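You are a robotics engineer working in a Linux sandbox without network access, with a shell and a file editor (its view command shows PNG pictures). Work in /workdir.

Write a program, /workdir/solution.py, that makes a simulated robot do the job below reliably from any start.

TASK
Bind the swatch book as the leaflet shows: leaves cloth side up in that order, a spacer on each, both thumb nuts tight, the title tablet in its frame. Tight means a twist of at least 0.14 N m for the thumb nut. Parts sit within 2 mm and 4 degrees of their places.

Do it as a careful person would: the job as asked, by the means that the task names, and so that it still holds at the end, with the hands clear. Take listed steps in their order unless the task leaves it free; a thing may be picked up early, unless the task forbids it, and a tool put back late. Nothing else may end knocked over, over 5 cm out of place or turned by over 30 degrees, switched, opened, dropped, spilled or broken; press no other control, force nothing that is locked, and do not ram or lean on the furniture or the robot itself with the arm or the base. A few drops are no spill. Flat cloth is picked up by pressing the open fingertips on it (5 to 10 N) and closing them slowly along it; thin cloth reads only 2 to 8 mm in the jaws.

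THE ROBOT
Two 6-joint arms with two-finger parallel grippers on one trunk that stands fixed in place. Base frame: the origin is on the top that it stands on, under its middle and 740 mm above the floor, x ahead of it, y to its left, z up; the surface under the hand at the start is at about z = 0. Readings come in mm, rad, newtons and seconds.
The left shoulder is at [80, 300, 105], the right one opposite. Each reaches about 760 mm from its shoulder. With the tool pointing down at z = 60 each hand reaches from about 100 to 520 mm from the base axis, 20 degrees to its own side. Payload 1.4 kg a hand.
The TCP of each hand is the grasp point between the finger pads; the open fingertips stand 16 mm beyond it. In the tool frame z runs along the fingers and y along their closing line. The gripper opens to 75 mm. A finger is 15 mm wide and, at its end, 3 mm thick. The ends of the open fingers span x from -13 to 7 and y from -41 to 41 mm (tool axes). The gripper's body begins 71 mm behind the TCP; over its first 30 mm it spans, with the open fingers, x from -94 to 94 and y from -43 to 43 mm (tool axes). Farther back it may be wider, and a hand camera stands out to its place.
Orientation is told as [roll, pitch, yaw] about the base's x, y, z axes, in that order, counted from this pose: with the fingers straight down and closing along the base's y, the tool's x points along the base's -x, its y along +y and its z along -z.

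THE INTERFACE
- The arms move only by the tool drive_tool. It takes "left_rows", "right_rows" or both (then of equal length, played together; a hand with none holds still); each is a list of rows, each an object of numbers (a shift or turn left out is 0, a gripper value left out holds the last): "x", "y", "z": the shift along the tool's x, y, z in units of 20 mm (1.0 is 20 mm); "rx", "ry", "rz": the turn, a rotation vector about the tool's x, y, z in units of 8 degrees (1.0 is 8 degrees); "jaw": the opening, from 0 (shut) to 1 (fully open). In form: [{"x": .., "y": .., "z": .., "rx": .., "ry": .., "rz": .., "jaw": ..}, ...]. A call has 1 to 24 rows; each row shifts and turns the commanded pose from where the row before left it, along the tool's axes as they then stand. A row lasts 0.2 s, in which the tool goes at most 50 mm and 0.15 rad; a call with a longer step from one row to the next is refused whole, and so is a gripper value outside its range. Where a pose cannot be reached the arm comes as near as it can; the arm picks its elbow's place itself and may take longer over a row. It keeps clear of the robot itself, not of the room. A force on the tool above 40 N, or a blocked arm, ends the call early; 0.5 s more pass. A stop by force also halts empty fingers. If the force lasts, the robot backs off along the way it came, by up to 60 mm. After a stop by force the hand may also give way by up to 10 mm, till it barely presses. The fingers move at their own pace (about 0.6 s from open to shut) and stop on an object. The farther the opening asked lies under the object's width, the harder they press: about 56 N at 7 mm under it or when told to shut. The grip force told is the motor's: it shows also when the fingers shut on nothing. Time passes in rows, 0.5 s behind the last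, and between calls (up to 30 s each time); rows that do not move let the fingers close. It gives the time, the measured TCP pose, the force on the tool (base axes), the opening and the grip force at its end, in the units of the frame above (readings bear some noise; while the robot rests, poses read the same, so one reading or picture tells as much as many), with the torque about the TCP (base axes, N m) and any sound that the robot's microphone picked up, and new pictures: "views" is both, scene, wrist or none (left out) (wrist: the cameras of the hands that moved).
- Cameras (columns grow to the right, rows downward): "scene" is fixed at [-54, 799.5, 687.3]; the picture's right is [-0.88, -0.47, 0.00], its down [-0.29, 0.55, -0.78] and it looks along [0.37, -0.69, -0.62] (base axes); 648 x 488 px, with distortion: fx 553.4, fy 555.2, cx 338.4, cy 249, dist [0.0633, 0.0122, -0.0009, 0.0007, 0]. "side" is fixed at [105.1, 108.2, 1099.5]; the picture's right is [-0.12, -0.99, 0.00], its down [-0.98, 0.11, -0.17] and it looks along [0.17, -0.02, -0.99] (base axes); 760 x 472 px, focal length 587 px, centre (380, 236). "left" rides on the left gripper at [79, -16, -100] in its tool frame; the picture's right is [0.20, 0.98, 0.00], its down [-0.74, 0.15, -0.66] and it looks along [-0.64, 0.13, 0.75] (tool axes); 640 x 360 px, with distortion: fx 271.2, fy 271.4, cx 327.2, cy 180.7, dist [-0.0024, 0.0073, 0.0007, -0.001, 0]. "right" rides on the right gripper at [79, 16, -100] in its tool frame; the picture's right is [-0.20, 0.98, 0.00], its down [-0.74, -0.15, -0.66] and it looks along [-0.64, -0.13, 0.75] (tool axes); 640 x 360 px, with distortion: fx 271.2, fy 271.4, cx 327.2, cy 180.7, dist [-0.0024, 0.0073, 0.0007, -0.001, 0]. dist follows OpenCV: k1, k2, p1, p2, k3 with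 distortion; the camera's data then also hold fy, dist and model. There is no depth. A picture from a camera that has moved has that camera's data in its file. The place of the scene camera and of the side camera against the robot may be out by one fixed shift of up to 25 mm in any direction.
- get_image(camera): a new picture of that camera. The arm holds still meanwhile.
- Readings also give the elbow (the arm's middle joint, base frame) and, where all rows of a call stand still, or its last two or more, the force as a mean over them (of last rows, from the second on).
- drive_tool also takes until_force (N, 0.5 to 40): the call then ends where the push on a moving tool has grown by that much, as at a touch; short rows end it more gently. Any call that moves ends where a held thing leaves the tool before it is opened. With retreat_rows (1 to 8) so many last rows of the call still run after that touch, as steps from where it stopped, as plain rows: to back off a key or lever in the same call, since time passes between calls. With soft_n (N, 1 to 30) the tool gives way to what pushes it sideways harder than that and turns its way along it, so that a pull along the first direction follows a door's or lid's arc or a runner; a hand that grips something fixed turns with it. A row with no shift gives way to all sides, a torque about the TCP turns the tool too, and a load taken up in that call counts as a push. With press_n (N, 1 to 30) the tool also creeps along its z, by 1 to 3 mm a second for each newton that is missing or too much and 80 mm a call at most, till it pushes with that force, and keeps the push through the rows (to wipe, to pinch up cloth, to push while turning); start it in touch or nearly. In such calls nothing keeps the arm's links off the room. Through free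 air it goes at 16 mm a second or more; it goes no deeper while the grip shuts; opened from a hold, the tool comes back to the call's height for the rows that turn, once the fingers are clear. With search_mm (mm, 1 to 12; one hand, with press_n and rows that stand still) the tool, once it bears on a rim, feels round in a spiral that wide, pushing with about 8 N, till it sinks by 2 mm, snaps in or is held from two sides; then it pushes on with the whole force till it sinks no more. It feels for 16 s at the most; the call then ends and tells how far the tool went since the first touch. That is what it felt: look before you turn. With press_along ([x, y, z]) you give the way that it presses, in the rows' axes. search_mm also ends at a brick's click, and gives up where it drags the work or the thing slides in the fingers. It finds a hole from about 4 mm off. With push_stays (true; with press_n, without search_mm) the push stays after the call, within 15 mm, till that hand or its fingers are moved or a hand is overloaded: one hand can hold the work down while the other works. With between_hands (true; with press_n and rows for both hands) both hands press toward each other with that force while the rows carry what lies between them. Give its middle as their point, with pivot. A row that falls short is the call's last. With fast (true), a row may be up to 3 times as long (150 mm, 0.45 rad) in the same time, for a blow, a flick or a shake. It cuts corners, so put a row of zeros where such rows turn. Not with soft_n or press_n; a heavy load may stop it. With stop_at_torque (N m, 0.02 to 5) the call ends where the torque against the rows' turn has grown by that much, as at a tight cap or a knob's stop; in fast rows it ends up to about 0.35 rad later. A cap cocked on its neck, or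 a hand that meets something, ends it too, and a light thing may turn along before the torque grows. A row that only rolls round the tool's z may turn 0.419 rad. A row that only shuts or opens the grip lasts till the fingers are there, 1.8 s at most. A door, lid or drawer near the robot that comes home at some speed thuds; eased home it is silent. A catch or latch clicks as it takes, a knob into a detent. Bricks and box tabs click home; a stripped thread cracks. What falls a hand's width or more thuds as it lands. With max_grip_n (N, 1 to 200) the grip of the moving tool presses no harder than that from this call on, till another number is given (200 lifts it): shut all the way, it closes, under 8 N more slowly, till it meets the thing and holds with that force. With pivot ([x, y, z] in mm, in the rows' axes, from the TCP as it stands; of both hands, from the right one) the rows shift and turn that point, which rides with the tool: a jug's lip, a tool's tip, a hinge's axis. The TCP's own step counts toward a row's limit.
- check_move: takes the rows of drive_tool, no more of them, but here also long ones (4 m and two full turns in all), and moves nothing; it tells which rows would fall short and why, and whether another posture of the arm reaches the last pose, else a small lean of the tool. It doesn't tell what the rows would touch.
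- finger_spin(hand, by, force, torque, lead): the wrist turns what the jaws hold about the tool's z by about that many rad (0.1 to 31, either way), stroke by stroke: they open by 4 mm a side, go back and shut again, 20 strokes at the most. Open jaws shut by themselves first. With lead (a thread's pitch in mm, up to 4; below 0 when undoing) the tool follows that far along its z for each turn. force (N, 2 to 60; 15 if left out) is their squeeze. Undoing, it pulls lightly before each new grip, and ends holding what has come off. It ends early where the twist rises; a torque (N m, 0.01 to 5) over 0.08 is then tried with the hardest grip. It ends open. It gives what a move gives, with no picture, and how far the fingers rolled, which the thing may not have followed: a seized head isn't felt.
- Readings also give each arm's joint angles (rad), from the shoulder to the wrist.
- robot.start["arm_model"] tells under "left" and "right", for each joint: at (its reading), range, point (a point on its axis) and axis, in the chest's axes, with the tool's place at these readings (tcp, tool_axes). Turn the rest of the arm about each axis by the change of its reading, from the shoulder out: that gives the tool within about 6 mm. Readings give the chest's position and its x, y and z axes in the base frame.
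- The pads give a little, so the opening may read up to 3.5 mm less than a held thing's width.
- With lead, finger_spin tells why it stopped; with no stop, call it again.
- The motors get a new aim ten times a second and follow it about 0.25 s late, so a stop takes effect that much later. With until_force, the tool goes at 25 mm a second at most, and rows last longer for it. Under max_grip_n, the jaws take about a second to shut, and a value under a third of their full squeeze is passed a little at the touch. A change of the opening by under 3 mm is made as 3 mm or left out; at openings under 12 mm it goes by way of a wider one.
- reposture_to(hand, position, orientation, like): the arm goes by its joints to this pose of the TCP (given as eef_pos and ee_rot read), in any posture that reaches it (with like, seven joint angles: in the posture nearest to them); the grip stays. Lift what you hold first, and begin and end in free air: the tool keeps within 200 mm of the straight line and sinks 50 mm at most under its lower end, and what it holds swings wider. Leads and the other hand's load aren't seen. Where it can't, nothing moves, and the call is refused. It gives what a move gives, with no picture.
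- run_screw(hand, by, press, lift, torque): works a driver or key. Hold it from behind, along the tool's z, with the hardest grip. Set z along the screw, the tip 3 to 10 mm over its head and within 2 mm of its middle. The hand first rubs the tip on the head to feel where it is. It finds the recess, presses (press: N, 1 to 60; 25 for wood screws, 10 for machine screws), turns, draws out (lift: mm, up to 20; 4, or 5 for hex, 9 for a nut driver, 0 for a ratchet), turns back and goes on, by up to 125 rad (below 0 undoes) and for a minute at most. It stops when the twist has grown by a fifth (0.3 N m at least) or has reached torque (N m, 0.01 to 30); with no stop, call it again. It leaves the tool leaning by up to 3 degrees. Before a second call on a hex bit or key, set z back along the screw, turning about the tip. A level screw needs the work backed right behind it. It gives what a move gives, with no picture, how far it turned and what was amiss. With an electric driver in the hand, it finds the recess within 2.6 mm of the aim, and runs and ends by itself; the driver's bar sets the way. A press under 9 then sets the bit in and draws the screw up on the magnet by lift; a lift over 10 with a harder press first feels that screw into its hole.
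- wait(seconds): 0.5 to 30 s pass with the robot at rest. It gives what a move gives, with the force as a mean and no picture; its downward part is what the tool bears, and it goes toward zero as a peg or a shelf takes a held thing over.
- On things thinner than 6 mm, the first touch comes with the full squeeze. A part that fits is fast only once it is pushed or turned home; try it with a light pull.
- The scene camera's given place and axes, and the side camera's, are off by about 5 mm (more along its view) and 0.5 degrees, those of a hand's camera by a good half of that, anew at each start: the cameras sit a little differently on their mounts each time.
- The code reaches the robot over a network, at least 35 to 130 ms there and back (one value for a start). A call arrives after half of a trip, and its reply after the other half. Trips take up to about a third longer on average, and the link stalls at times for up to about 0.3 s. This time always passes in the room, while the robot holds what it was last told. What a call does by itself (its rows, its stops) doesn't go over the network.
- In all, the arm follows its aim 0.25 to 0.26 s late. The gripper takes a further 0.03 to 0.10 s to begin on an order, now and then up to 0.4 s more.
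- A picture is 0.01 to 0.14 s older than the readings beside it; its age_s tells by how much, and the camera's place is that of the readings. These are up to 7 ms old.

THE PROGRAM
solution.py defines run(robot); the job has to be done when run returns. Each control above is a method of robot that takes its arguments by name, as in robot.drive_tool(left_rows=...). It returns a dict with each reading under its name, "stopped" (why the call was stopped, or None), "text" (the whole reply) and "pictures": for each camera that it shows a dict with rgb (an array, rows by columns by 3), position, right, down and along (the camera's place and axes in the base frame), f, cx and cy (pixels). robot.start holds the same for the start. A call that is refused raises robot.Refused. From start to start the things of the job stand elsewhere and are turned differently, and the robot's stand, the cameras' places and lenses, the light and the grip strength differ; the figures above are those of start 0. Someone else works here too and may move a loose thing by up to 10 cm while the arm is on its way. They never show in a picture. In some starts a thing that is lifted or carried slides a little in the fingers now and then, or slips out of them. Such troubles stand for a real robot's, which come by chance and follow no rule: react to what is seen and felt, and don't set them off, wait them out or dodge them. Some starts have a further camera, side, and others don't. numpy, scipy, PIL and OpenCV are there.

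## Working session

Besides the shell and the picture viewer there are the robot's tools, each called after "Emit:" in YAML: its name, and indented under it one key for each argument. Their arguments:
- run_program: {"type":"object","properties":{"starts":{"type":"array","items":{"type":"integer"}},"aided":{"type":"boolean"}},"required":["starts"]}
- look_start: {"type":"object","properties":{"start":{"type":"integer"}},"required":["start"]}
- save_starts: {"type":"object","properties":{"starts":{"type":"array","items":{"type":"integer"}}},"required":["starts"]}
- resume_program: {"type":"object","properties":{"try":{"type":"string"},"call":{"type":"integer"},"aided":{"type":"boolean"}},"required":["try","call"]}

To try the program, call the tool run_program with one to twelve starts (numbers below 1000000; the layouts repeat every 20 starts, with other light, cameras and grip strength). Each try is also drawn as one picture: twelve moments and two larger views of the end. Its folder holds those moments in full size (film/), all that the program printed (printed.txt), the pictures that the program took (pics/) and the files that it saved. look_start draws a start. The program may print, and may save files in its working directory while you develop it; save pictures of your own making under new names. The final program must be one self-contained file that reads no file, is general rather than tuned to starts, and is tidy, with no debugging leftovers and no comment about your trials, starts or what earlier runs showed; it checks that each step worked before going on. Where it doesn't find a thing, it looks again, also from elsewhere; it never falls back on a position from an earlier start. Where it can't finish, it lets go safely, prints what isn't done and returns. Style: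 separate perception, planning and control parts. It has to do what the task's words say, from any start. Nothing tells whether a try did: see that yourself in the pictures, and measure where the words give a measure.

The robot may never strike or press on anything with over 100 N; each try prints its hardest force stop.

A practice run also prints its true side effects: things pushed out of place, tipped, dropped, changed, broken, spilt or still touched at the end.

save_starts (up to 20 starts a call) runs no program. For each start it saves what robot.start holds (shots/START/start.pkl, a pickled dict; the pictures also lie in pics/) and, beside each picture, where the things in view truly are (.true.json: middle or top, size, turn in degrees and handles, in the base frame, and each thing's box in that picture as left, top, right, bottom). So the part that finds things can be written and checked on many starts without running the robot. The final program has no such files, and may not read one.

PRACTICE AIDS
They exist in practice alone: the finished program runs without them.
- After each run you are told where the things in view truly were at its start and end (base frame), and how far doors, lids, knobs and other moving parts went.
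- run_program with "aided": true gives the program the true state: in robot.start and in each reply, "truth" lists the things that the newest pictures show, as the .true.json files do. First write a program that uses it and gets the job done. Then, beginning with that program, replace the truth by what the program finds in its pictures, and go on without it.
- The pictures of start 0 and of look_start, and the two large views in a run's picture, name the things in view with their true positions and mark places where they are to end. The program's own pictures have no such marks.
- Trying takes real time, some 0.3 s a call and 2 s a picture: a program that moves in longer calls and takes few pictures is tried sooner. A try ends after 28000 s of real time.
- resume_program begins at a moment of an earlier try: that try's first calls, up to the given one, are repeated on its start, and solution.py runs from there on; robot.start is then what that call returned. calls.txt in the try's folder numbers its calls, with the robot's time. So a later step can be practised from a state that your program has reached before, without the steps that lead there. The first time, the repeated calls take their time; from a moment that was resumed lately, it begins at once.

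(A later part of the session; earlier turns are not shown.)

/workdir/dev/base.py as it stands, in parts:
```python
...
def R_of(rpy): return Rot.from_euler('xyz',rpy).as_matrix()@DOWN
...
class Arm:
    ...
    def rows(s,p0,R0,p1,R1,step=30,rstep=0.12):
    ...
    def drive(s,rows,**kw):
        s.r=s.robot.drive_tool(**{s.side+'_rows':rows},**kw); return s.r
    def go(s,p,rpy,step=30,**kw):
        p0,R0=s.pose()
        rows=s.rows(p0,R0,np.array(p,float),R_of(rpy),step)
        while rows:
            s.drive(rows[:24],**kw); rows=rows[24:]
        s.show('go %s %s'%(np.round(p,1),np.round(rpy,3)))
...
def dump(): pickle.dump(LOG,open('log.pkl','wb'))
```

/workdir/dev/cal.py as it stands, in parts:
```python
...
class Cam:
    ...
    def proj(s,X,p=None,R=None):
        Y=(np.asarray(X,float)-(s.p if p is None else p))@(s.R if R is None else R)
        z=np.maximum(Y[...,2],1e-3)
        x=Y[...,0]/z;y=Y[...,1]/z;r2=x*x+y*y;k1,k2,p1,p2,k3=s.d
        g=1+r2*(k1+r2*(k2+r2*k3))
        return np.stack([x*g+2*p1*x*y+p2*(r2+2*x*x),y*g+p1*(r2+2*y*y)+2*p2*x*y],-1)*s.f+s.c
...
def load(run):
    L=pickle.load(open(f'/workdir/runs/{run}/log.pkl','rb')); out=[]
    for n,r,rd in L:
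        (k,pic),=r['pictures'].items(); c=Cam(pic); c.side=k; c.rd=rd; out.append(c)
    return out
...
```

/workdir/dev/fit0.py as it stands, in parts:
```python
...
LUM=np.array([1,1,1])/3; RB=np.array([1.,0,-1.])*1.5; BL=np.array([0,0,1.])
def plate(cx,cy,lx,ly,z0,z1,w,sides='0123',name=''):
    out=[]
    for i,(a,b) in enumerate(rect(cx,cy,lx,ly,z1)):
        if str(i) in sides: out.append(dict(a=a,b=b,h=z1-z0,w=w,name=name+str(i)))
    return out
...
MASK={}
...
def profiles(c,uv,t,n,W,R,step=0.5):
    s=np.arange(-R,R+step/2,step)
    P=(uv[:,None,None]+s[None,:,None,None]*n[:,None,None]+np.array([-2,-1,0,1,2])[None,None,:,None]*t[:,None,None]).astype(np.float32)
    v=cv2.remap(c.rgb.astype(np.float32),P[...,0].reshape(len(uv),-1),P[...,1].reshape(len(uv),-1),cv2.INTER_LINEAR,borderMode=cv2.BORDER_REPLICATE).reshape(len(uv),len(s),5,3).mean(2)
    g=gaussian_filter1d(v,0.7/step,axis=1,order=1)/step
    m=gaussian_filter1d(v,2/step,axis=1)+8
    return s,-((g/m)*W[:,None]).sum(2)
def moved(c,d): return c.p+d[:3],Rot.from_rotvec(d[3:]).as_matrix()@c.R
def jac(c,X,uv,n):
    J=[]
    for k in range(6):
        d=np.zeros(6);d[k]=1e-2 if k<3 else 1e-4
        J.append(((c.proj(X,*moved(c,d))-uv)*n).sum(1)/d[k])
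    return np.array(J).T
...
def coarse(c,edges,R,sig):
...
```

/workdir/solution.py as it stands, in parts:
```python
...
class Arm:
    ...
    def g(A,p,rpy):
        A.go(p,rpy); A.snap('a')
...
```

View /workdir/v/a.png

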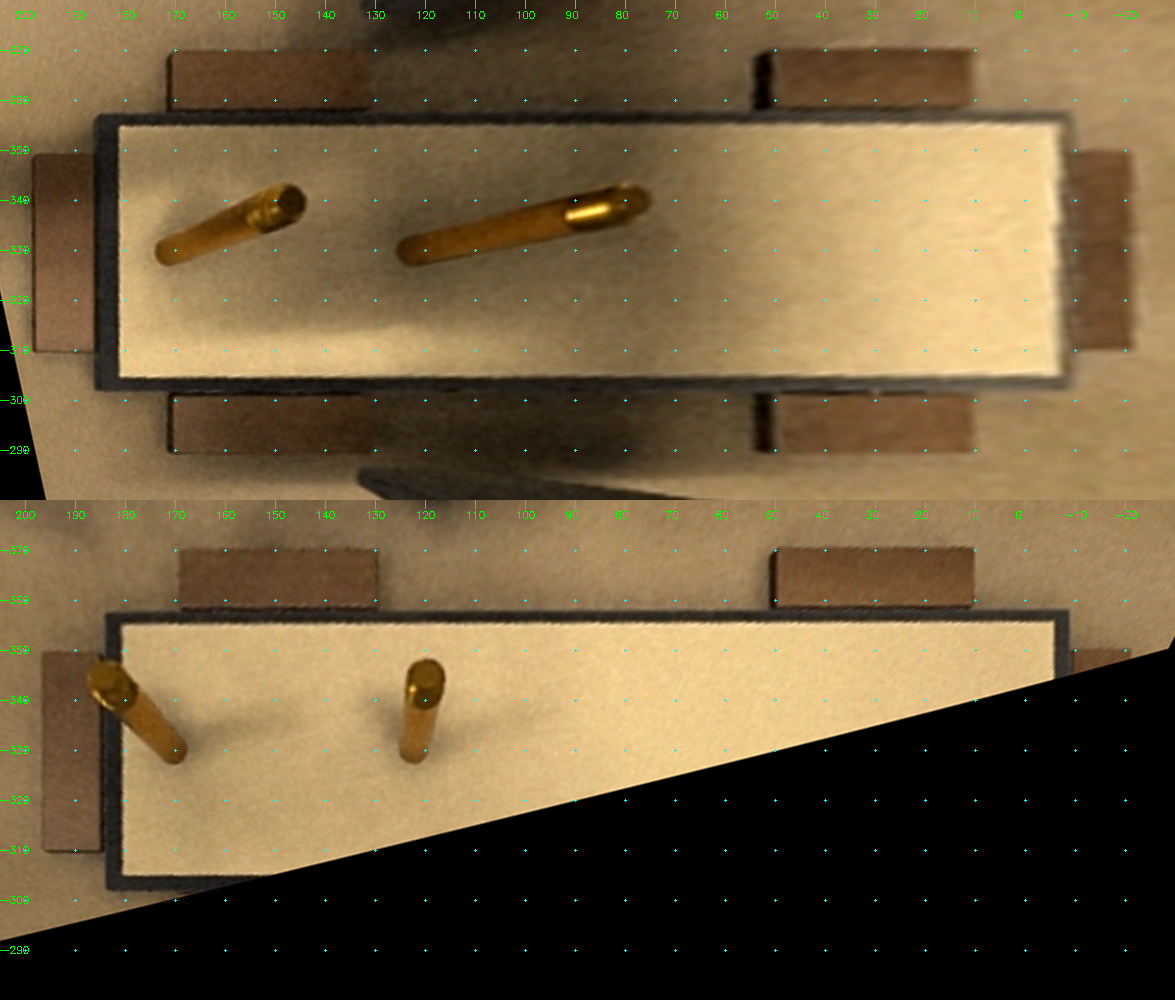

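View /workdir/v/b.png

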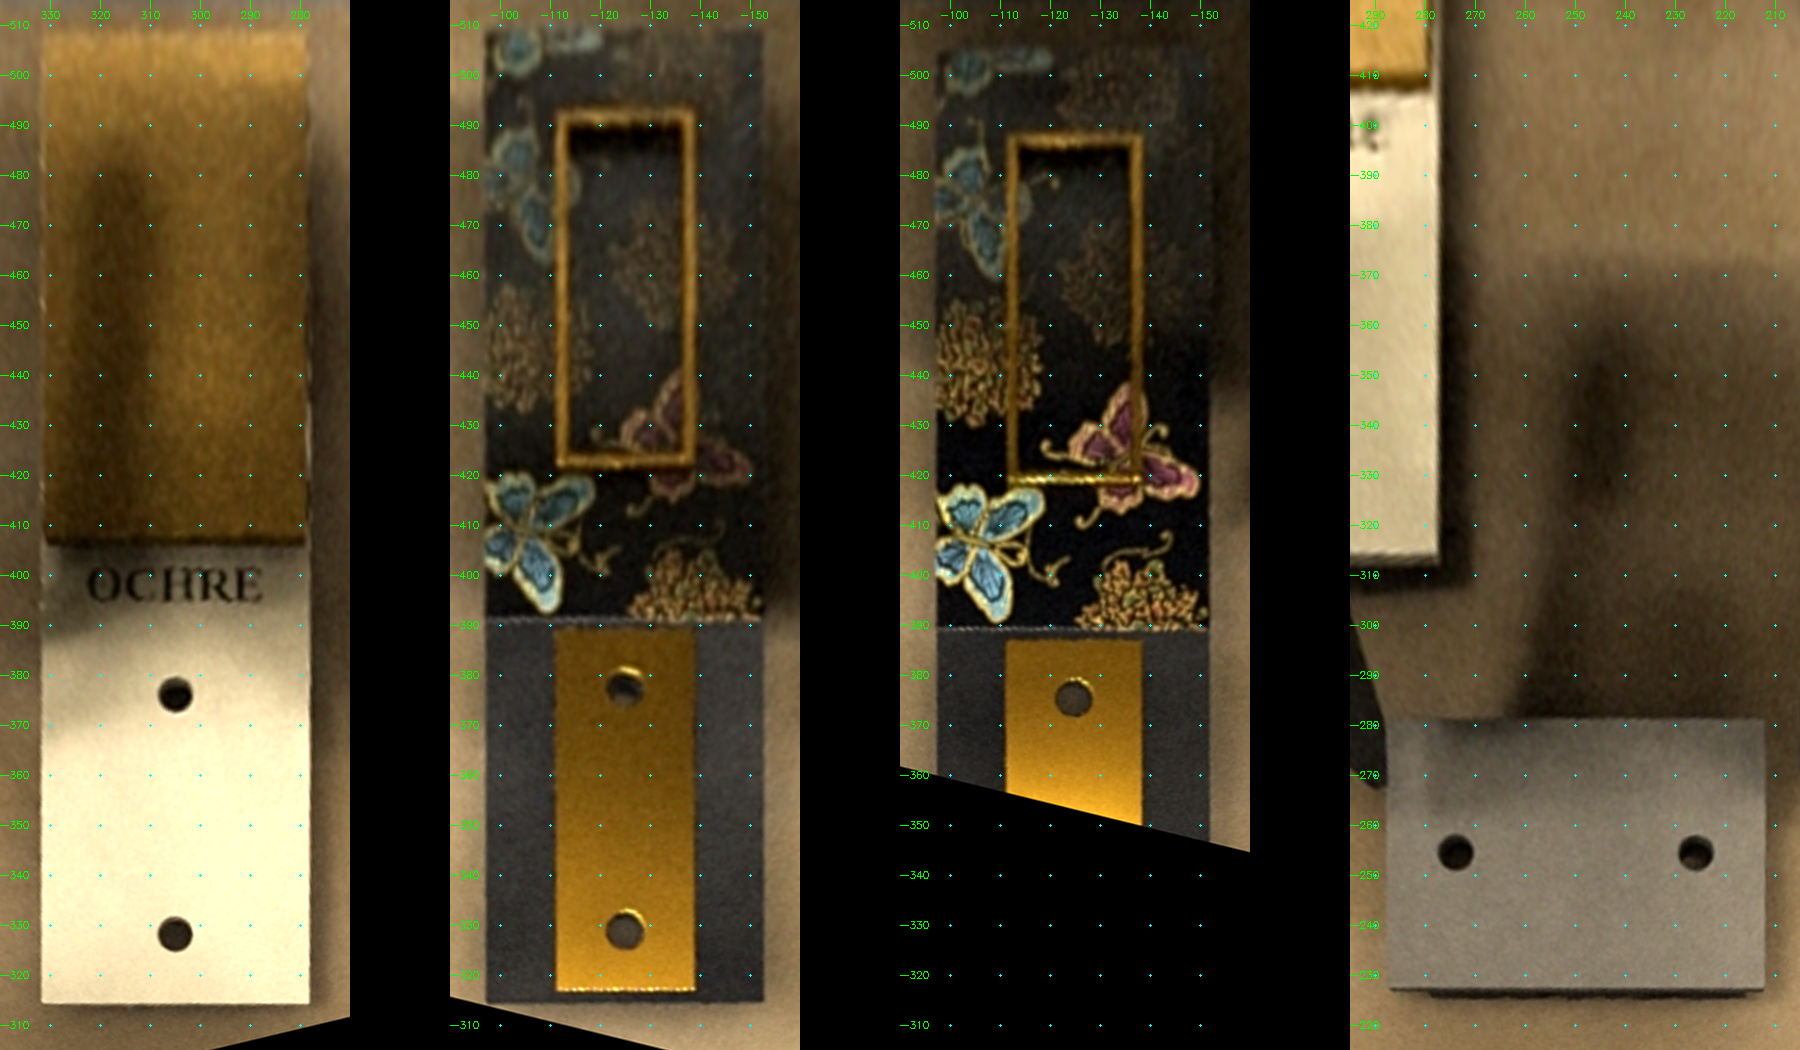

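```bash
cd /workdir/dev; cat > kin0.py <<'E'
from fit0 import *
from base import R_of
from scipy.optimize import least_squares
AM=pickle.load(open('/workdir/shots/0/start.pkl','rb'))['arm_model']
def fk(side,q,AM=AM):
    m=AM[side];R=np.eye(3);t=np.zeros(3);ax=[];pt=[]
    for j in (0,1,3,4,5,6):
        a=np.array(m['axis'][j]);a=a/np.linalg.norm(a);p=np.array(m['point'][j])+[0,0,105]
        ax.append(R@a);pt.append(R@p+t)
        Q=Rot.from_rotvec(a*(q[j]-m['at'][j])).as_matrix()
        t=t+R@(p-Q@p);R=R@Q
    return R@(np.array(m['tcp'])+[0,0,105])+t,R@np.array(m['tool_axes']).T,np.array(ax),np.array(pt)
if __name__=='__main__':
    C=pickle.load(open('C0.pkl','rb'))
    for i,c in enumerate(C):
        s=c.side;q=c.rd[s+'_joint angles'];p,R,_,_=fk(s,q)
        pr=np.array(c.rd[s+'_eef_pos']);Rr=R_of(c.rd[s+'_ee_rot'])
        if i%4==0: print(i,s,np.round(p-pr,1),np.round(np.degrees(Rot.from_matrix(R@Rr.T).as_rotvec()),2),'cam in tool',np.round(Rr.T@(c.p0-pr),2),np.round((Rr.T@c.R0).T.ravel(),3))
E
python3 kin0.py
cat > ba.py <<'E'
from kin0 import *
C=pickle.load(open('C0.pkl','rb'))
G=dict(h1=14,h2=62,hr=3.5,sh=24,shr=3.5,pdx=25.3,pdy0=3,pdy1=3,pdz=10,bz=8.6,bi=28.4,bo=40.4,by0=170,by1=130,by2=50,by3=10,be=197.4,bf=-21.4,bw=20,cl=92,pl0=2.,pl1=74,plw=14,plz=18.3,backz=10,p1=171,p2=123,pr=2.9,px=330,frz=18)
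def model(g,c=None):
    E=plate(370,90,330,900,0,6,RB,name='board')+plate(330,88,56,194,6,g['backz'],-LUM,name='back')+plate(455,170,22,64,14,19,LUM,name='tab')+plate(412,-125,194,56,14,g['frz'],-LUM,name='front')
    for y in (485,395,305,-215,-305):
        E+=plate(360,y,90,54,14,17,LUM,'023',name='leaf')
        E+=[dict(c=np.array([315+g[k],y,17]),r=g['hr'],w=-LUM,name='lh') for k in('h1','h2')]
        E+=[dict(a=np.array([315+g['cl'],y-25,17]),b=np.array([315+g['cl'],y+25,17]),h=0,w=BL,name='cloth')]
    for y in (470,360,250,-180,-290):
        E+=plate(255,y,54,76,14,17,-RB,name='sp')
        E+=[dict(c=np.array([255,y+k*g['sh'],17]),r=g['shr'],w=-LUM,name='sh') for k in(1,-1)]
    y0=185-g['pdy0'];y1=-9+g['pdy1']
    E+=plate(330,(y0+y1)/2,2*g['pdx'],y0-y1,g['pdz'],g['pdz'],LUM,name='pd')
    for sg in (1,-1):
        for a,b in(('by0','by1'),('by2','by3')):
            E+=plate(330+sg*(g['bi']+g['bo'])/2,(g[a]+g[b])/2,g['bo']-g['bi'],g[a]-g[b],6,g['bz'],-LUM,'012' if sg>0 else '023',name='blk')
    E+=plate(330,g['be']-6,2*g['bw'],12,6,g['bz'],-LUM,'123',name='blk')+plate(330,g['bf']+6,2*g['bw'],12,6,g['bz'],-LUM,'013',name='blk')
    E+=plate(315+(g['pl0']+g['pl1'])/2,-125,g['pl1']-g['pl0'],2*g['plw'],g['frz'],g['plz'],np.array([1,0,0.]),name='brass')
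    return E
def post_samples(c,g):
    X=[];T=[];O=[]
    for y in (g['p1'],g['p2']):
        b=np.array([g['px'],y,0]);d=b-c.p;d[2]=0;L=np.linalg.norm(d);d/=L;o=np.cross(d,[0,0,1]);sn=g['pr']/L
        for sg in(1,-1):
            oo=sg*o*np.sqrt(1-sn*sn)-d*sn
            for z in np.arange(14,44,3.): X.append(b+oo*g['pr']+[0,0,z]);O.append(oo)
    return np.array(X),np.array(O)
# sample descriptors -> points as a function of geometry
def describe(c,E):
    D=[]
    for k,e in enumerate(E):
        if 'r' in e: D+=[(k,th,0) for th in np.arange(12)*np.pi/6];continue
        if e['name'][:4]=='back': continue
        a,b=e['a'],e['b'];L=np.linalg.norm(b-a);t=(b-a)/L;o=np.cross(t,[0,0,1]);s=np.arange(2,L-2,0.5);low=(c.p-a)@o>0
        P=a+s[:,None]*t;ok=((P-c.p)@c.R)[:,2]>25;s=s[ok]
        if len(s)<2: continue
        uv=c.proj(P[ok]);d=np.r_[0,np.cumsum(np.linalg.norm(np.diff(uv,axis=0),axis=1))]
        D+=[(k,x/L,low) for x in s[np.unique(np.floor(d/6),return_index=True)[1]]]
    return np.array(D,float)
def points(c,g,D):
    E=model(g);X=np.zeros((len(D),3));T=X.copy();W=X.copy();N=np.empty(len(D),object)
    for k in np.unique(D[:,0]):
        e=E[int(k)];m=D[:,0]==k;s=D[m,1];W[m]=e['w'];N[m]=e['name']
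        if 'r' in e: o=np.c_[np.cos(s),np.sin(s),0*s];X[m]=e['c']+e['r']*o;T[m]=np.cross([0,0,1],o)
        else: X[m]=e['a']+s[:,None]*(e['b']-e['a'])-D[m,2:3]*[0,0,e['h']];T[m]=(e['b']-e['a'])/np.linalg.norm(e['b']-e['a'])
    O=np.cross(T,[0,0,1]);Xp,Op=post_samples(c,g)
    return np.vstack([X,Xp]),np.vstack([T,np.tile([0,0,1],(len(Xp),1))]),np.vstack([O,Op]),np.vstack([W,np.tile(-BL,(len(Xp),1))]),np.r_[N,['post']*len(Xp)]
def obs(c,g,R):
    D=describe(c,model(g));X,T,O,W,N=points(c,g,D);uv=c.proj(X);Y=(X-c.p)@c.R
    ok=(uv[:,0]>4)&(uv[:,0]<635)&(uv[:,1]>4)&(uv[:,1]<355)&(Y[:,2]>25)&(np.linalg.norm(Y,axis=1)<330)&(np.abs(Y[:,:2]/Y[:,2:]).max(1)<1.3)
    ok[ok]=MASK[c.side][uv[ok,1].astype(int),uv[ok,0].astype(int)]==0
    I=np.nonzero(ok)[0];X,T,O,W,N,uv=X[I],T[I],O[I],W[I],N[I],uv[I]
    t=c.proj(X+0.1*T)-uv;t/=np.linalg.norm(t,axis=1)[:,None];n=np.c_[-t[:,1],t[:,0]];n*=np.sign((n*(c.proj(X+0.1*O)-uv)).sum(1))[:,None]
    t[(N=='lh')|(N=='sh')]*=0.3
    s,gr=profiles(c,uv,t,n,W,R)
    i=np.clip((gr*np.exp(-0.5*(s/R)**2)).argmax(1),1,len(s)-2);k=np.arange(len(i));a,b,d=gr[k,i-1],gr[k,i],gr[k,i+1]
    off=s[i]+0.5*np.clip(0.5*(a-d)/np.minimum(a-2*b+d,-1e-6),-1,1);ok=(b>0.03)&(i>1)&(i<len(s)-2)
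    return D,I[ok],X[ok],uv[ok],n[ok],off[ok],N[ok]
def kinfit(C,good):
    out={}
    for side in('left','right'):
        cs=[C[i] for i in good if C[i].side==side]
        def pred(x,c):
            q=np.array(c.rd[side+'_joint angles']);p0,R0,_,_=fk(side,q);q[[0,1,3,4,5,6]]+=x[:6];p1,R1,_,_=fk(side,q)
            dR=R1@R0.T
            return p1+dR@(c.p0-p0)+dR@c.R0@x[6:9]+x[12:15],dR@c.R0@Rot.from_rotvec(x[9:12]).as_matrix()
        def res(x):
            r=[]
            for c in cs:
                p,R=pred(x,c);r+=[p-c.p,Rot.from_matrix(R@c.R.T).as_rotvec()*150]
            return np.r_[np.concatenate(r),x[:6]/0.1,x[6:9]/3,x[9:12]/0.01,x[12:]/3]
        x=least_squares(res,np.zeros(15),loss='cauchy').x
        print(side,'dq deg',np.round(np.degrees(x[:6]),2),'cam',np.round(x[6:9],1),np.round(np.degrees(x[9:12]),2),'base',np.round(x[12:],1))
        for i,c in enumerate(C):
            if c.side==side: out[i]=pred(x,c)
    return out
if __name__=='__main__':
    P=kinfit(C,[1,4,5,6,7,8,20,21,22,24,29,30,31,32,33,35,36,9,10,37,38,39,43,44])
    for i,c in enumerate(C):
        c.p,c.R=P[i];E=[e for e in model(G) if e['name'][:4]!='back'];coarse(c,E,12,np.array([2,2,2,.01,.01,.01]))
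    keys=list(G)
    for R in (5,3,2.5,2.5):
        H=np.eye(len(keys))/2**2;b=np.zeros(len(keys));blocks=[]
        for c in C:
            for rep in range(2):
                D,I,X,uv,n,off,N=obs(c,G,R);J=jac(c,X,uv,n);d=np.zeros(6)
                for sc in (2,1,.5,.4):
                    w=1/(1+((off-J@d)/sc)**2)/0.16;A=J.T@(J*w[:,None])+np.diag(1/np.array([3,3,3,.02,.02,.02])**2);d=np.linalg.solve(A,J.T@(w*off))
                if rep==0: c.p,c.R=moved(c,d)
            K=np.array([((c.proj(points(c,{**G,k:G[k]+.01},D)[0][I])-uv)*n).sum(1)/.01 for k in keys]).T
            B=J.T@(K*w[:,None]);Ai=np.linalg.inv(A)
            H+=K.T@(K*w[:,None])-B.T@Ai@B;b+=K.T@(w*off)-B.T@d;blocks.append((Ai,B,d));c.cov=Ai;c.m=(X,uv,n,off-J@d,N)
        dg=np.linalg.solve(H,b)
        for k,v in zip(keys,dg): G[k]+=v
        for c,(Ai,B,d) in zip(C,blocks): c.p,c.R=moved(c,d-Ai@B@dg)
    print({k:round(float(v),2) for k,v in G.items()})
    N=np.concatenate([c.m[4] for c in C]);r=np.concatenate([c.m[3] for c in C])
    print({k:(round(float(np.median(r[N==k])),2),round(float(np.median(abs(r[N==k]))),2)) for k in sorted(set(N))})
    P=kinfit(C,range(len(C)))
    for i,c in enumerate(C): print(i,c.side,len(c.m[0]),round(np.median(abs(c.m[3])),2),'dp',np.round(c.p-c.p0,1),'dr',np.round(np.degrees(Rot.from_matrix(c.R@c.R0.T).as_rotvec()),2),'res',np.round(c.p-P[i][0],1),np.round(np.degrees(Rot.from_matrix(c.R@P[i][1].T).as_rotvec()),2),'sd',np.round(np.sqrt(np.diag(c.cov))[:3].max(),2))
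    pickle.dump((C,G),open('C1.pkl','wb'))
E
time python3 ba.py
```

```text
0 left [ 0.1  0.1 -0.4] [ 0.02  0.   -0.05] cam in tool [ 78.75 -16.19 -99.02] [ 0.204  0.979 -0.001 -0.738  0.153 -0.657 -0.643  0.135  0.754]
4 left [ 0.3  0.  -0. ] [ 0.01 -0.08  0.  ] cam in tool [ 78.98 -16.66 -99.52] [ 0.204  0.979 -0.    -0.738  0.154 -0.657 -0.644  0.134  0.754]
8 left [ 0.3 -0.  -0.1] [ 0.01 -0.03  0.  ] cam in tool [ 78.48 -16.65 -99.68] [ 0.204  0.979 -0.001 -0.738  0.153 -0.657 -0.643  0.135  0.754]
12 left [ 0.   0.4 -0.1] [0.01 0.06 0.12] cam in tool [ 79.07 -16.6  -99.61] [ 0.203  0.979 -0.001 -0.739  0.153 -0.656 -0.642  0.134  0.755]
16 left [-0.3 -0.1  0.2] [ 0.02  0.   -0.11] cam in tool [ 78.88 -16.49 -99.78] [ 0.202  0.979 -0.001 -0.74   0.152 -0.655 -0.641  0.133  0.755]
20 left [-0.6  0.4 -0.4] [0.07 0.11 0.  ] cam in tool [ 79.02 -16.52 -99.87] [ 0.203  0.979 -0.001 -0.739  0.152 -0.656 -0.642  0.134  0.755]
24 left [ 0.2 -0.1 -0. ] [-0.04 -0.05  0.  ] cam in tool [ 78.65 -16.5  -99.7 ] [ 0.204  0.979 -0.001 -0.738  0.153 -0.657 -0.643  0.135  0.754]
28 left [-0.1 -0.  -0.8] [-0.01  0.11 -0.14] cam in tool [ 79.47 -16.59 -99.11] [ 0.201  0.979  0.001 -0.739  0.153 -0.656 -0.643  0.131  0.755]
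32 left [ 0.  -0.1 -0.1] [-0.01  0.02 -0.01] cam in tool [ 79.16 -16.41 -99.77] [ 0.202  0.979 -0.002 -0.739  0.152 -0.656 -0.642  0.134  0.755]
36 left [-0.  -0.2 -0.3] [-0.    0.05  0.  ] cam in tool [ 78.53 -16.72 -99.61] [ 0.204  0.979 -0.001 -0.738  0.153 -0.657 -0.643  0.135  0.754]
40 right [-0.2 -0.3 -0.5] [-0.01  0.07  0.06] cam in tool [ 79.5   15.81 -99.64] [-0.204  0.979 -0.002 -0.738 -0.155 -0.657 -0.643 -0.132  0.754]
44 right [-0.2 -0.1 -0.5] [-0.02  0.03  0.02] cam in tool [ 79.73  15.82 -99.83] [-0.204  0.979  0.002 -0.738 -0.153 -0.657 -0.643 -0.136  0.754]
left dq deg [-0.73 -0.23  0.14 -2.93 -1.77  0.33] cam [ 0.2  1.1 -2.5] [-0.33  0.04  0.  ] base [-12.2   1.    0.6]
right dq deg [-0.8  -0.22 -0.15 -0.54 -2.45  1.19] cam [ 0.   2.6 -0.2] [-0.13  0.58  0.39] base [-4.4 -3.9 -0.6]
{'h1': 13.66, 'h2': 61.56, 'hr': 3.24, 'sh': 24.01, 'shr': 3.42, 'pdx': 25.27, 'pdy0': 4.02, 'pdy1': 2.78, 'pdz': 10.19, 'bz': 9.15, 'bi': 28.4, 'bo': 40.71, 'by0': 169.53, 'by1': 129.41, 'by2': 49.15, 'by3': 9.21, 'be': 197.4, 'bf': -22.52, 'bw': 20.08, 'cl': 91.12, 'pl0': 2.52, 'pl1': 73.34, 'plw': 13.8, 'plz': 19.15, 'backz': 10.0, 'p1': 170.65, 'p2': 122.45, 'pr': 2.76, 'px': 330.0, 'frz': 17.8}
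{'blk0': (0.03, 0.16), 'blk1': (-0.04, 0.09), 'blk2': (-0.04, 0.18), 'blk3': (0.09, 0.24), 'board0': (-0.02, 0.13), 'board1': (-0.06, 0.2), 'board2': (0.16, 0.17), 'board3': (-0.07, 0.11), 'brass0': (-0.1, 0.36), 'brass1': (-0.07, 0.26), 'brass2': (0.13, 0.35), 'brass3': (-0.26, 0.49), 'cloth': (-0.0, 0.09), 'front0': (-0.21, 0.32), 'front1': (0.03, 0.89), 'front2': (-0.22, 0.54), 'front3': (-0.68, 0.74), 'leaf0': (-0.27, 0.29), 'leaf2': (-0.35, 0.35), 'leaf3': (-0.2, 0.27), 'lh': (-0.05, 0.32), 'pd0': (0.05, 0.11), 'pd1': (0.01, 0.07), 'pd2': (-0.03, 0.09), 'pd3': (0.02, 0.06), 'post': (-0.03, 0.17), 'sh': (-0.02, 0.22), 'sp0': (-0.05, 0.32), 'sp1': (-0.46, 0.51), 'sp2': (-0.02, 0.26), 'sp3': (-0.32, 0.58), 'tab0': (-0.02, 0.11), 'tab1': (0.0, 0.07), 'tab2': (-0.23, 0.24), 'tab3': (-0.26, 0.26)}
left dq deg [-0.73 -0.13  0.1  -2.97 -1.9   0.29] cam [ 0.4  1.4 -2.7] [-0.19  0.1   0.03] base [-12.3   1.    1. ]
right dq deg [-1.01 -0.82  1.13 -1.02 -2.88  1.06] cam [1.8 3.1 0.4] [-0.25  0.26  0.07] base [-2.4 -3.6 -0.2]
0 left 245 0.22 dp [-3.6 -0.3  5. ] dr [-3.19 -1.45  0.82] res [1.8 1.  3.3] [-0.23  0.46 -0.21] sd 0.35
1 left 333 0.16 dp [-5.4 -2.   0.9] dr [-2.51 -2.23  0.97] res [ 0.  -1.1 -0.1] [ 0.26 -0.03 -0.06] sd 0.09
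2 left 236 0.09 dp [-7.  -0.9 -3.1] dr [-3.52 -1.12  1.21] res [0.4 0.4 0. ] [ 0.06 -0.02  0.21] sd 0.17
3 left 258 0.14 dp [-7.2 -0.7 -2.8] dr [-3.78 -1.14  1.14] res [0.1 0.6 0.3] [-0.2  -0.04  0.15] sd 0.12
4 left 279 0.12 dp [-6.4  1.7 -1.8] dr [-1.77 -3.47  0.96] res [-0.4 -0.2 -0.3] [-0.03 -0.28 -0.05] sd 0.15
5 left 302 0.17 dp [-5.6  2.  -1.1] dr [-1.75 -3.44  0.93] res [0.3 0.  0.3] [-0.03 -0.25 -0.1 ] sd 0.09
6 left 254 0.16 dp [-7.1  0.4 -3.5] dr [-3.68 -2.    1.08] res [ 0.5  1.3 -0.7] [-0.53  0.05  0.06] sd 0.2
7 left 256 0.2 dp [-7.2 -0.6 -2.9] dr [-3.33 -2.01  1.2 ] res [ 0.5  0.3 -0. ] [-0.16  0.01  0.19] sd 0.13
8 left 485 0.25 dp [-6.4  0.5 -1.7] dr [-1.89 -3.4   0.83] res [-0.4 -0.2 -0.1] [-0.11 -0.23 -0.19] sd 0.17
9 right 241 0.23 dp [ 1.9 -3.9  5. ] dr [ 3.19 -0.21 -2.02] res [-0.2 -1.2  0.2] [ 0.06 -0.37 -0.09] sd 0.19
10 right 199 0.2 dp [ 2.1 -2.6  5. ] dr [ 3.21 -0.16 -1.85] res [-0.6  0.4 -0.1] [ 0.08 -0.25  0.08] sd 0.24
11 right 236 0.2 dp [  5.8 -11.1   7.1] dr [ 2.35  1.22 -2.24] res [ 0.2 -1.4 -0.9] [-0.01  0.08 -0.28] sd 0.17
12 left 234 0.08 dp [-7.3 -1.1 -3. ] dr [-3.54 -1.22  1.19] res [0.  0.1 0.1] [ 0.02 -0.03  0.19] sd 0.2
13 left 259 0.09 dp [-7.4 -0.8 -3. ] dr [-3.52 -1.12  1.18] res [-0.1  0.4  0.1] [0.04 0.07 0.17] sd 0.15
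14 left 261 0.1 dp [-7.3 -1.1 -3.1] dr [-3.57 -1.18  1.08] res [0. 0. 0.] [-0.01 -0.    0.07] sd 0.14
15 left 264 0.1 dp [-7.6 -1.6 -3.4] dr [-3.6  -1.19  0.97] res [-0.2 -0.5 -0.3] [-0.04 -0.   -0.05] sd 0.15
16 left 262 0.08 dp [-7.4 -1.6 -3.2] dr [-3.55 -1.15  1.  ] res [-0.1 -0.5 -0.1] [ 0.01  0.03 -0.01] sd 0.14
17 left 261 0.1 dp [-7.4 -1.7 -3.8] dr [-3.45 -1.14  0.97] res [-0.1 -0.5 -0.7] [ 0.11  0.05 -0.04] sd 0.14
18 left 298 0.1 dp [-7.5 -1.6 -3.1] dr [-3.5  -1.25  1.04] res [-0.1 -0.5 -0. ] [0.03 0.04 0.02] sd 0.12
19 left 305 0.1 dp [-7.5 -1.4 -2.9] dr [-3.43 -1.44  1.04] res [-0.1 -0.7  0.1] [0.02 0.04 0.02] sd 0.11
20 left 322 0.1 dp [-7.2 -1.2 -2.8] dr [-3.41 -1.44  1.01] res [ 0.2 -0.5  0.2] [0.04 0.04 0.01] sd 0.07
21 left 283 0.16 dp [-4.2  0.9  1.1] dr [-2.52 -2.3   0.96] res [-0.   0.4  1.1] [0.19 0.13 0.17] sd 0.11
22 left 257 0.11 dp [-4.5  0.2  0.3] dr [-2.87 -2.12  0.89] res [-0.2  0.4  0.3] [0.04 0.06 0.2 ] sd 0.12
23 left 149 0.14 dp [-3.2  0.3  2.1] dr [-2.6  -2.22  0.59] res [0.1 0.1 0.5] [0.16 0.   0.13] sd 0.18
24 left 261 0.07 dp [-6.8 -1.4 -2.5] dr [-3.17 -1.77  1.17] res [ 0.1  0.3 -0.3] [ 0.09 -0.1   0.17] sd 0.12
25 left 420 0.11 dp [-5.6 -2.3  1.2] dr [-2.67 -2.05  0.85] res [ 0.  -0.6 -0.2] [ 0.25 -0.06 -0.18] sd 0.1
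26 left 290 0.15 dp [-7.5 -4.1  5.4] dr [-3.01 -1.34  0.03] res [-0.3  0.6  0.9] [ 0.18  0.25 -0.1 ] sd 0.18
27 left 183 0.37 dp [-8.4 -4.7  7.7] dr [-2.92 -0.96 -0.77] res [-1.1 -0.6  2.5] [ 0.11  0.85 -0.58] sd 0.18
28 left 149 0.25 dp [-6.2 -2.7  5.6] dr [-2.35 -1.78 -0.57] res [ 0.5 -0.   0.3] [ 0.41  0.36 -0.2 ] sd 0.18
29 left 159 0.16 dp [-6.8 -0.7  3.8] dr [-2.39 -2.79 -0.46] res [-0.8  0.2 -1.1] [ 0.08 -0.31 -0.15] sd 0.76
30 left 147 0.13 dp [-5.7  0.3  1.8] dr [-2.43 -2.47  0.36] res [-0.7  0.1 -0.4] [ 0.16  0.02 -0.14] sd 0.62
31 left 304 0.2 dp [-5.2  1.1  0.4] dr [-1.72 -3.25  0.48] res [ 0.3 -0.5 -0.1] [-0.01 -0.05 -0.01] sd 0.1
32 left 274 0.36 dp [-6.5  1.   4.7] dr [-1.35 -2.97 -0.7 ] res [-0.2 -0.3  0.3] [-0.11  0.22 -0.22] sd 0.12
33 left 371 0.22 dp [-7.   2.3 -2. ] dr [-2.   -3.54  1.19] res [-1.   0.7 -0.5] [-0.3  -0.34  0.17] sd 0.06
34 left 296 0.37 dp [-3.3 -3.9  6.6] dr [-2.5  -2.54  0.54] res [0.8 0.  0.8] [-0.1   0.13  0.23] sd 0.15
35 left 469 0.3 dp [-6.4 -3.3  3.7] dr [-2.5  -2.47 -0.04] res [ 0.7  0.6 -0.7] [ 0.05 -0.07  0.25] sd 0.1
36 left 454 0.25 dp [-6.  -1.2 -0.9] dr [-2.26 -2.99  0.93] res [-0.1 -0.1 -0.3] [ 0.06 -0.25 -0.1 ] sd 0.08
37 right 400 0.25 dp [ 2.2 -1.9  4.2] dr [ 2.97  0.01 -2.17] res [ 0.9  0.3 -0.2] [-0.12 -0.31 -0.23] sd 0.1
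38 right 260 0.24 dp [ 1.6 -2.1  5. ] dr [ 3.22 -0.07 -1.82] res [-0.2  0.6  0.3] [ 0.11 -0.27  0.12] sd 0.13
39 right 155 0.15 dp [ 0.8 -2.7  6.1] dr [ 3.42  0.42 -1.1 ] res [-0.5  0.5  0.8] [0.17 0.32 0.28] sd 0.19
40 right 274 0.48 dp [-3.3 -2.9  5.2] dr [2.81 0.62 0.94] res [-0.  -1.   1.1] [-0.2   0.16  0.64] sd 0.09
41 right 232 0.38 dp [-6.2 -0.3 -1. ] dr [ 3.02  0.67 -1.44] res [-0.4  2.3 -0.4] [-0.21 -0.38 -0.24] sd 0.12
42 right 250 0.53 dp [-6.  -4.5  3.2] dr [ 3.26  0.77 -0.19] res [ 0.8 -1.8  0.9] [ 0.14  0.01 -0.05] sd 0.23
43 right 240 0.13 dp [-4.5 -3.3 -3.1] dr [ 2.48  2.11 -1.99] res [ 0.3  0.1 -1.8] [-0.11  0.03 -0.08] sd 0.13
44 right 202 0.14 dp [-4.5 -4.2  1. ] dr [ 1.98  2.24 -0.47] res [ 0.  -0.3 -0.6] [-0.53  0.    0.17] sd 0.2
real	0m44.235s
user	0m46.339s
sys	0m0.351s
```

```bash
cd /workdir; cat dev/base.py > solution.py; cat >> solution.py <<'E'
def fk(m,q):
    R=np.eye(3);t=np.zeros(3)
    for k,j in enumerate((0,1,3,4,5,6)):
        a=np.array(m['axis'][j]);a=a/np.linalg.norm(a);p=np.array(m['point'][j])+[0,0,105]
        Q=Rot.from_rotvec(a*(q[k]-m['at'][j])).as_matrix()
        t=t+R@(p-Q@p);R=R@Q
    u,_,vt=np.linalg.svd(np.array(m['tool_axes']).T)
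    return R@(np.array(m['tcp'])+[0,0,105])+t,R@u@vt
def run(robot):
    L=Arm(robot,'left');m=robot.start['arm_model']['left']
    print(robot.check_move(left_rows=[dict(x=-30)])['text'])
    L.go([330,250,100],[0,0,-0.8]);L.go([330,110,90],[0,0,-1.57])
    Q=lambda: np.array(L.r['left_joint angles'])[[0,1,3,4,5,6]]
    qc=Q();rec=[]
    def step(dq,n=1,**kw):
        nonlocal qc
        p0,R0=fk(m,qc);qc=qc+dq;p1,R1=fk(m,qc)
        L.drive(L.rows(p0,R0,p1,R1)+[dict(x=0)]*(n-1),**kw);rec.append((qc.copy(),L.r))
    for s,n in ((1,12),(-1,24),(1,12)):
        for i in range(n): step(np.ones(6)*0.002*s)
    for j in range(6):
        for s in (1,-1,-1,1):
            step(np.eye(6)[j]*0.03*s); step(np.zeros(6))
    rng=np.random.default_rng(0);q0=qc.copy()
    for i in range(60): step(q0+rng.normal(size=6)*0.015-qc)
    pickle.dump(rec,open('log.pkl','wb'))
E
```

```text
(no output)
```

Emit:
run_program:
  starts: [0,1]
  aided: true

```text
start 0: the program ran to its end; ended at 131 s after 159 calls; force stops 0; side effects: none; picture: runs/005_start0/film.png
truly, at the start (base frame, mm): red swatch leaf middle [410.0, -215.0, 17.0], turned 0.0 degrees; card spacer middle [255.0, 470.0, 16.0], turned -90.0 degrees; yellow swatch leaf middle [410.0, 305.0, 17.0], turned 0.0 degrees; card spacer middle [255.0, 360.0, 16.0], turned -90.0 degrees; green swatch leaf middle [410.0, -305.0, 17.0], turned 0.0 degrees; card spacer middle [255.0, 250.0, 16.0], turned -90.0 degrees; blue swatch leaf middle [410.0, 485.0, 17.0], turned 0.0 degrees; card spacer middle [255.0, -180.0, 16.0], turned -90.0 degrees; purple swatch leaf middle [410.0, 395.0, 17.0], turned 0.0 degrees; card spacer middle [255.0, -290.0, 16.0], turned -90.0 degrees; front cover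 middle [412.0, -125.0, 18.0], turned 0.0 degrees; title tablet middle [455.0, 170.0, 17.0], turned -90.0 degrees; thumb nut middle [472.0, 90.0, 13.0], turned 7.0 degrees; thumb nut middle [391.0, 118.0, 13.0], turned 172.0 degrees; binding board middle [370.0, 90.0, 7.0], turned -90.0 degrees; back cover middle [330.0, 88.0, 28.0], turned -90.0 degrees
truly, at the end (base frame, mm): red swatch leaf middle [410.0, -215.0, 17.0], turned 0.0 degrees; card spacer middle [255.0, 470.0, 16.0], turned -90.0 degrees; yellow swatch leaf middle [410.0, 305.0, 17.0], turned 0.0 degrees; card spacer middle [255.0, 360.0, 16.0], turned -90.0 degrees; green swatch leaf middle [410.0, -305.0, 17.0], turned 0.0 degrees; card spacer middle [255.0, 250.0, 16.0], turned -90.0 degrees; blue swatch leaf middle [410.0, 485.0, 17.0], turned 0.0 degrees; card spacer middle [255.0, -180.0, 16.0], turned -90.0 degrees; purple swatch leaf middle [410.0, 395.0, 17.0], turned 0.0 degrees; card spacer middle [255.0, -290.0, 16.0], turned -90.0 degrees; front cover middle [412.0, -125.0, 18.0], turned 0.0 degrees; title tablet middle [455.0, 170.0, 17.0], turned -90.0 degrees; thumb nut middle [472.0, 90.0, 13.0], turned 7.0 degrees; thumb nut middle [391.0, 118.0, 13.0], turned 172.0 degrees; back cover middle [330.0, 88.0, 28.0], turned -90.0 degrees; binding board middle [370.0, 90.0, 7.0], turned -90.0 degrees
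left hand would fall short: row 1 (row 1: joint 4 at its end (1 is at the shoulder); short by 548.0 mm and 0.0 rad; no clear posture reaches the last pose from here)
go [330 250 100] [ 0.   0.  -0.8] | t 2.1 [330.3, 250.6, 100.5] [-0.003, 0.004, -0.798] F [4.0, -0.3, 0.2] T [0.03, 0.02, -0.04] w 75.0 0.1 q [0.262, 0.161, 0.0, 1.751, 1.236, 1.571, -0.534] None
go [330 110  90] [ 0.    0.   -1.57] | t 4.1 [329.4, 110.1, 87.9] [0.005, -0.004, -1.569] F [-5.5, 4.8, -1.7] T [-0.04, -0.03, 0.03] w 75.0 0.0 q [0.716, 0.326, 0.0, 1.592, 1.218, 1.571, -0.855] None

start 1: the program ran to its end; ended at 132 s after 159 calls; force stops 0; side effects: none; picture: runs/005_start1/film.png
truly, at the start (base frame, mm): red swatch leaf middle [410.0, -315.0, 17.0], turned 0.0 degrees; card spacer middle [255.0, 370.0, 16.0], turned -90.0 degrees; yellow swatch leaf middle [410.0, 205.0, 17.0], turned 0.0 degrees; card spacer middle [255.0, 260.0, 16.0], turned -90.0 degrees; green swatch leaf middle [410.0, -405.0, 17.0], turned 0.0 degrees; card spacer middle [255.0, 150.0, 16.0], turned -90.0 degrees; blue swatch leaf middle [410.0, 385.0, 17.0], turned 0.0 degrees; card spacer middle [255.0, -280.0, 16.0], turned -90.0 degrees; purple swatch leaf middle [410.0, 295.0, 17.0], turned 0.0 degrees; card spacer middle [255.0, -390.0, 16.0], turned -90.0 degrees; front cover middle [412.0, -225.0, 18.0], turned 0.0 degrees; title tablet middle [455.0, 70.0, 17.0], turned -90.0 degrees; thumb nut middle [405.0, 113.0, 13.0], turned 116.0 degrees; thumb nut middle [220.0, -100.0, 13.0], turned -71.0 degrees; binding board middle [370.0, -10.0, 7.0], turned -90.0 degrees; back cover middle [330.0, -12.0, 28.0], turned -90.0 degrees
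truly, at the end (base frame, mm): red swatch leaf middle [410.0, -315.0, 17.0], turned 0.0 degrees; card spacer middle [255.0, 370.0, 16.0], turned -90.0 degrees; yellow swatch leaf middle [410.0, 205.0, 17.0], turned 0.0 degrees; card spacer middle [255.0, 260.0, 16.0], turned -90.0 degrees; green swatch leaf middle [410.0, -405.0, 17.0], turned 0.0 degrees; card spacer middle [255.0, 150.0, 16.0], turned -90.0 degrees; blue swatch leaf middle [410.0, 385.0, 17.0], turned 0.0 degrees; card spacer middle [255.0, -280.0, 16.0], turned -90.0 degrees; purple swatch leaf middle [410.0, 295.0, 17.0], turned 0.0 degrees; card spacer middle [255.0, -390.0, 16.0], turned -90.0 degrees; front cover middle [412.0, -225.0, 18.0], turned 0.0 degrees; title tablet middle [455.0, 70.0, 17.0], turned -90.0 degrees; thumb nut middle [405.0, 113.0, 13.0], turned 116.0 degrees; thumb nut middle [220.0, -100.0, 13.0], turned -71.0 degrees; back cover middle [330.0, -12.0, 28.0], turned -90.0 degrees; binding board middle [370.0, -10.0, 7.0], turned -90.0 degrees
left hand would fall short: row 1 (row 1: joint 4 at its end (1 is at the shoulder); short by 551.0 mm and 0.0 rad; no clear posture reaches the last pose from here)
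go [330 250 100] [ 0.   0.  -0.8] | t 2.1 [329.6, 249.9, 100.3] [-0.002, 0.004, -0.796] F [2.8, -0.7, 2.6] T [0.01, 0.07, -0.03] w 74.9 0.0 q [0.265, 0.157, 0.0, 1.754, 1.234, 1.571, -0.531] None
go [330 110  90] [ 0.    0.   -1.57] | t 4.1 [328.1, 112.5, 90.1] [0.004, -0.005, -1.567] F [-5.0, 4.4, -2.0] T [-0.05, 0.0, 0.04] w 74.9 0.1 q [0.712, 0.316, 0.0, 1.597, 1.223, 1.569, -0.857] None
```

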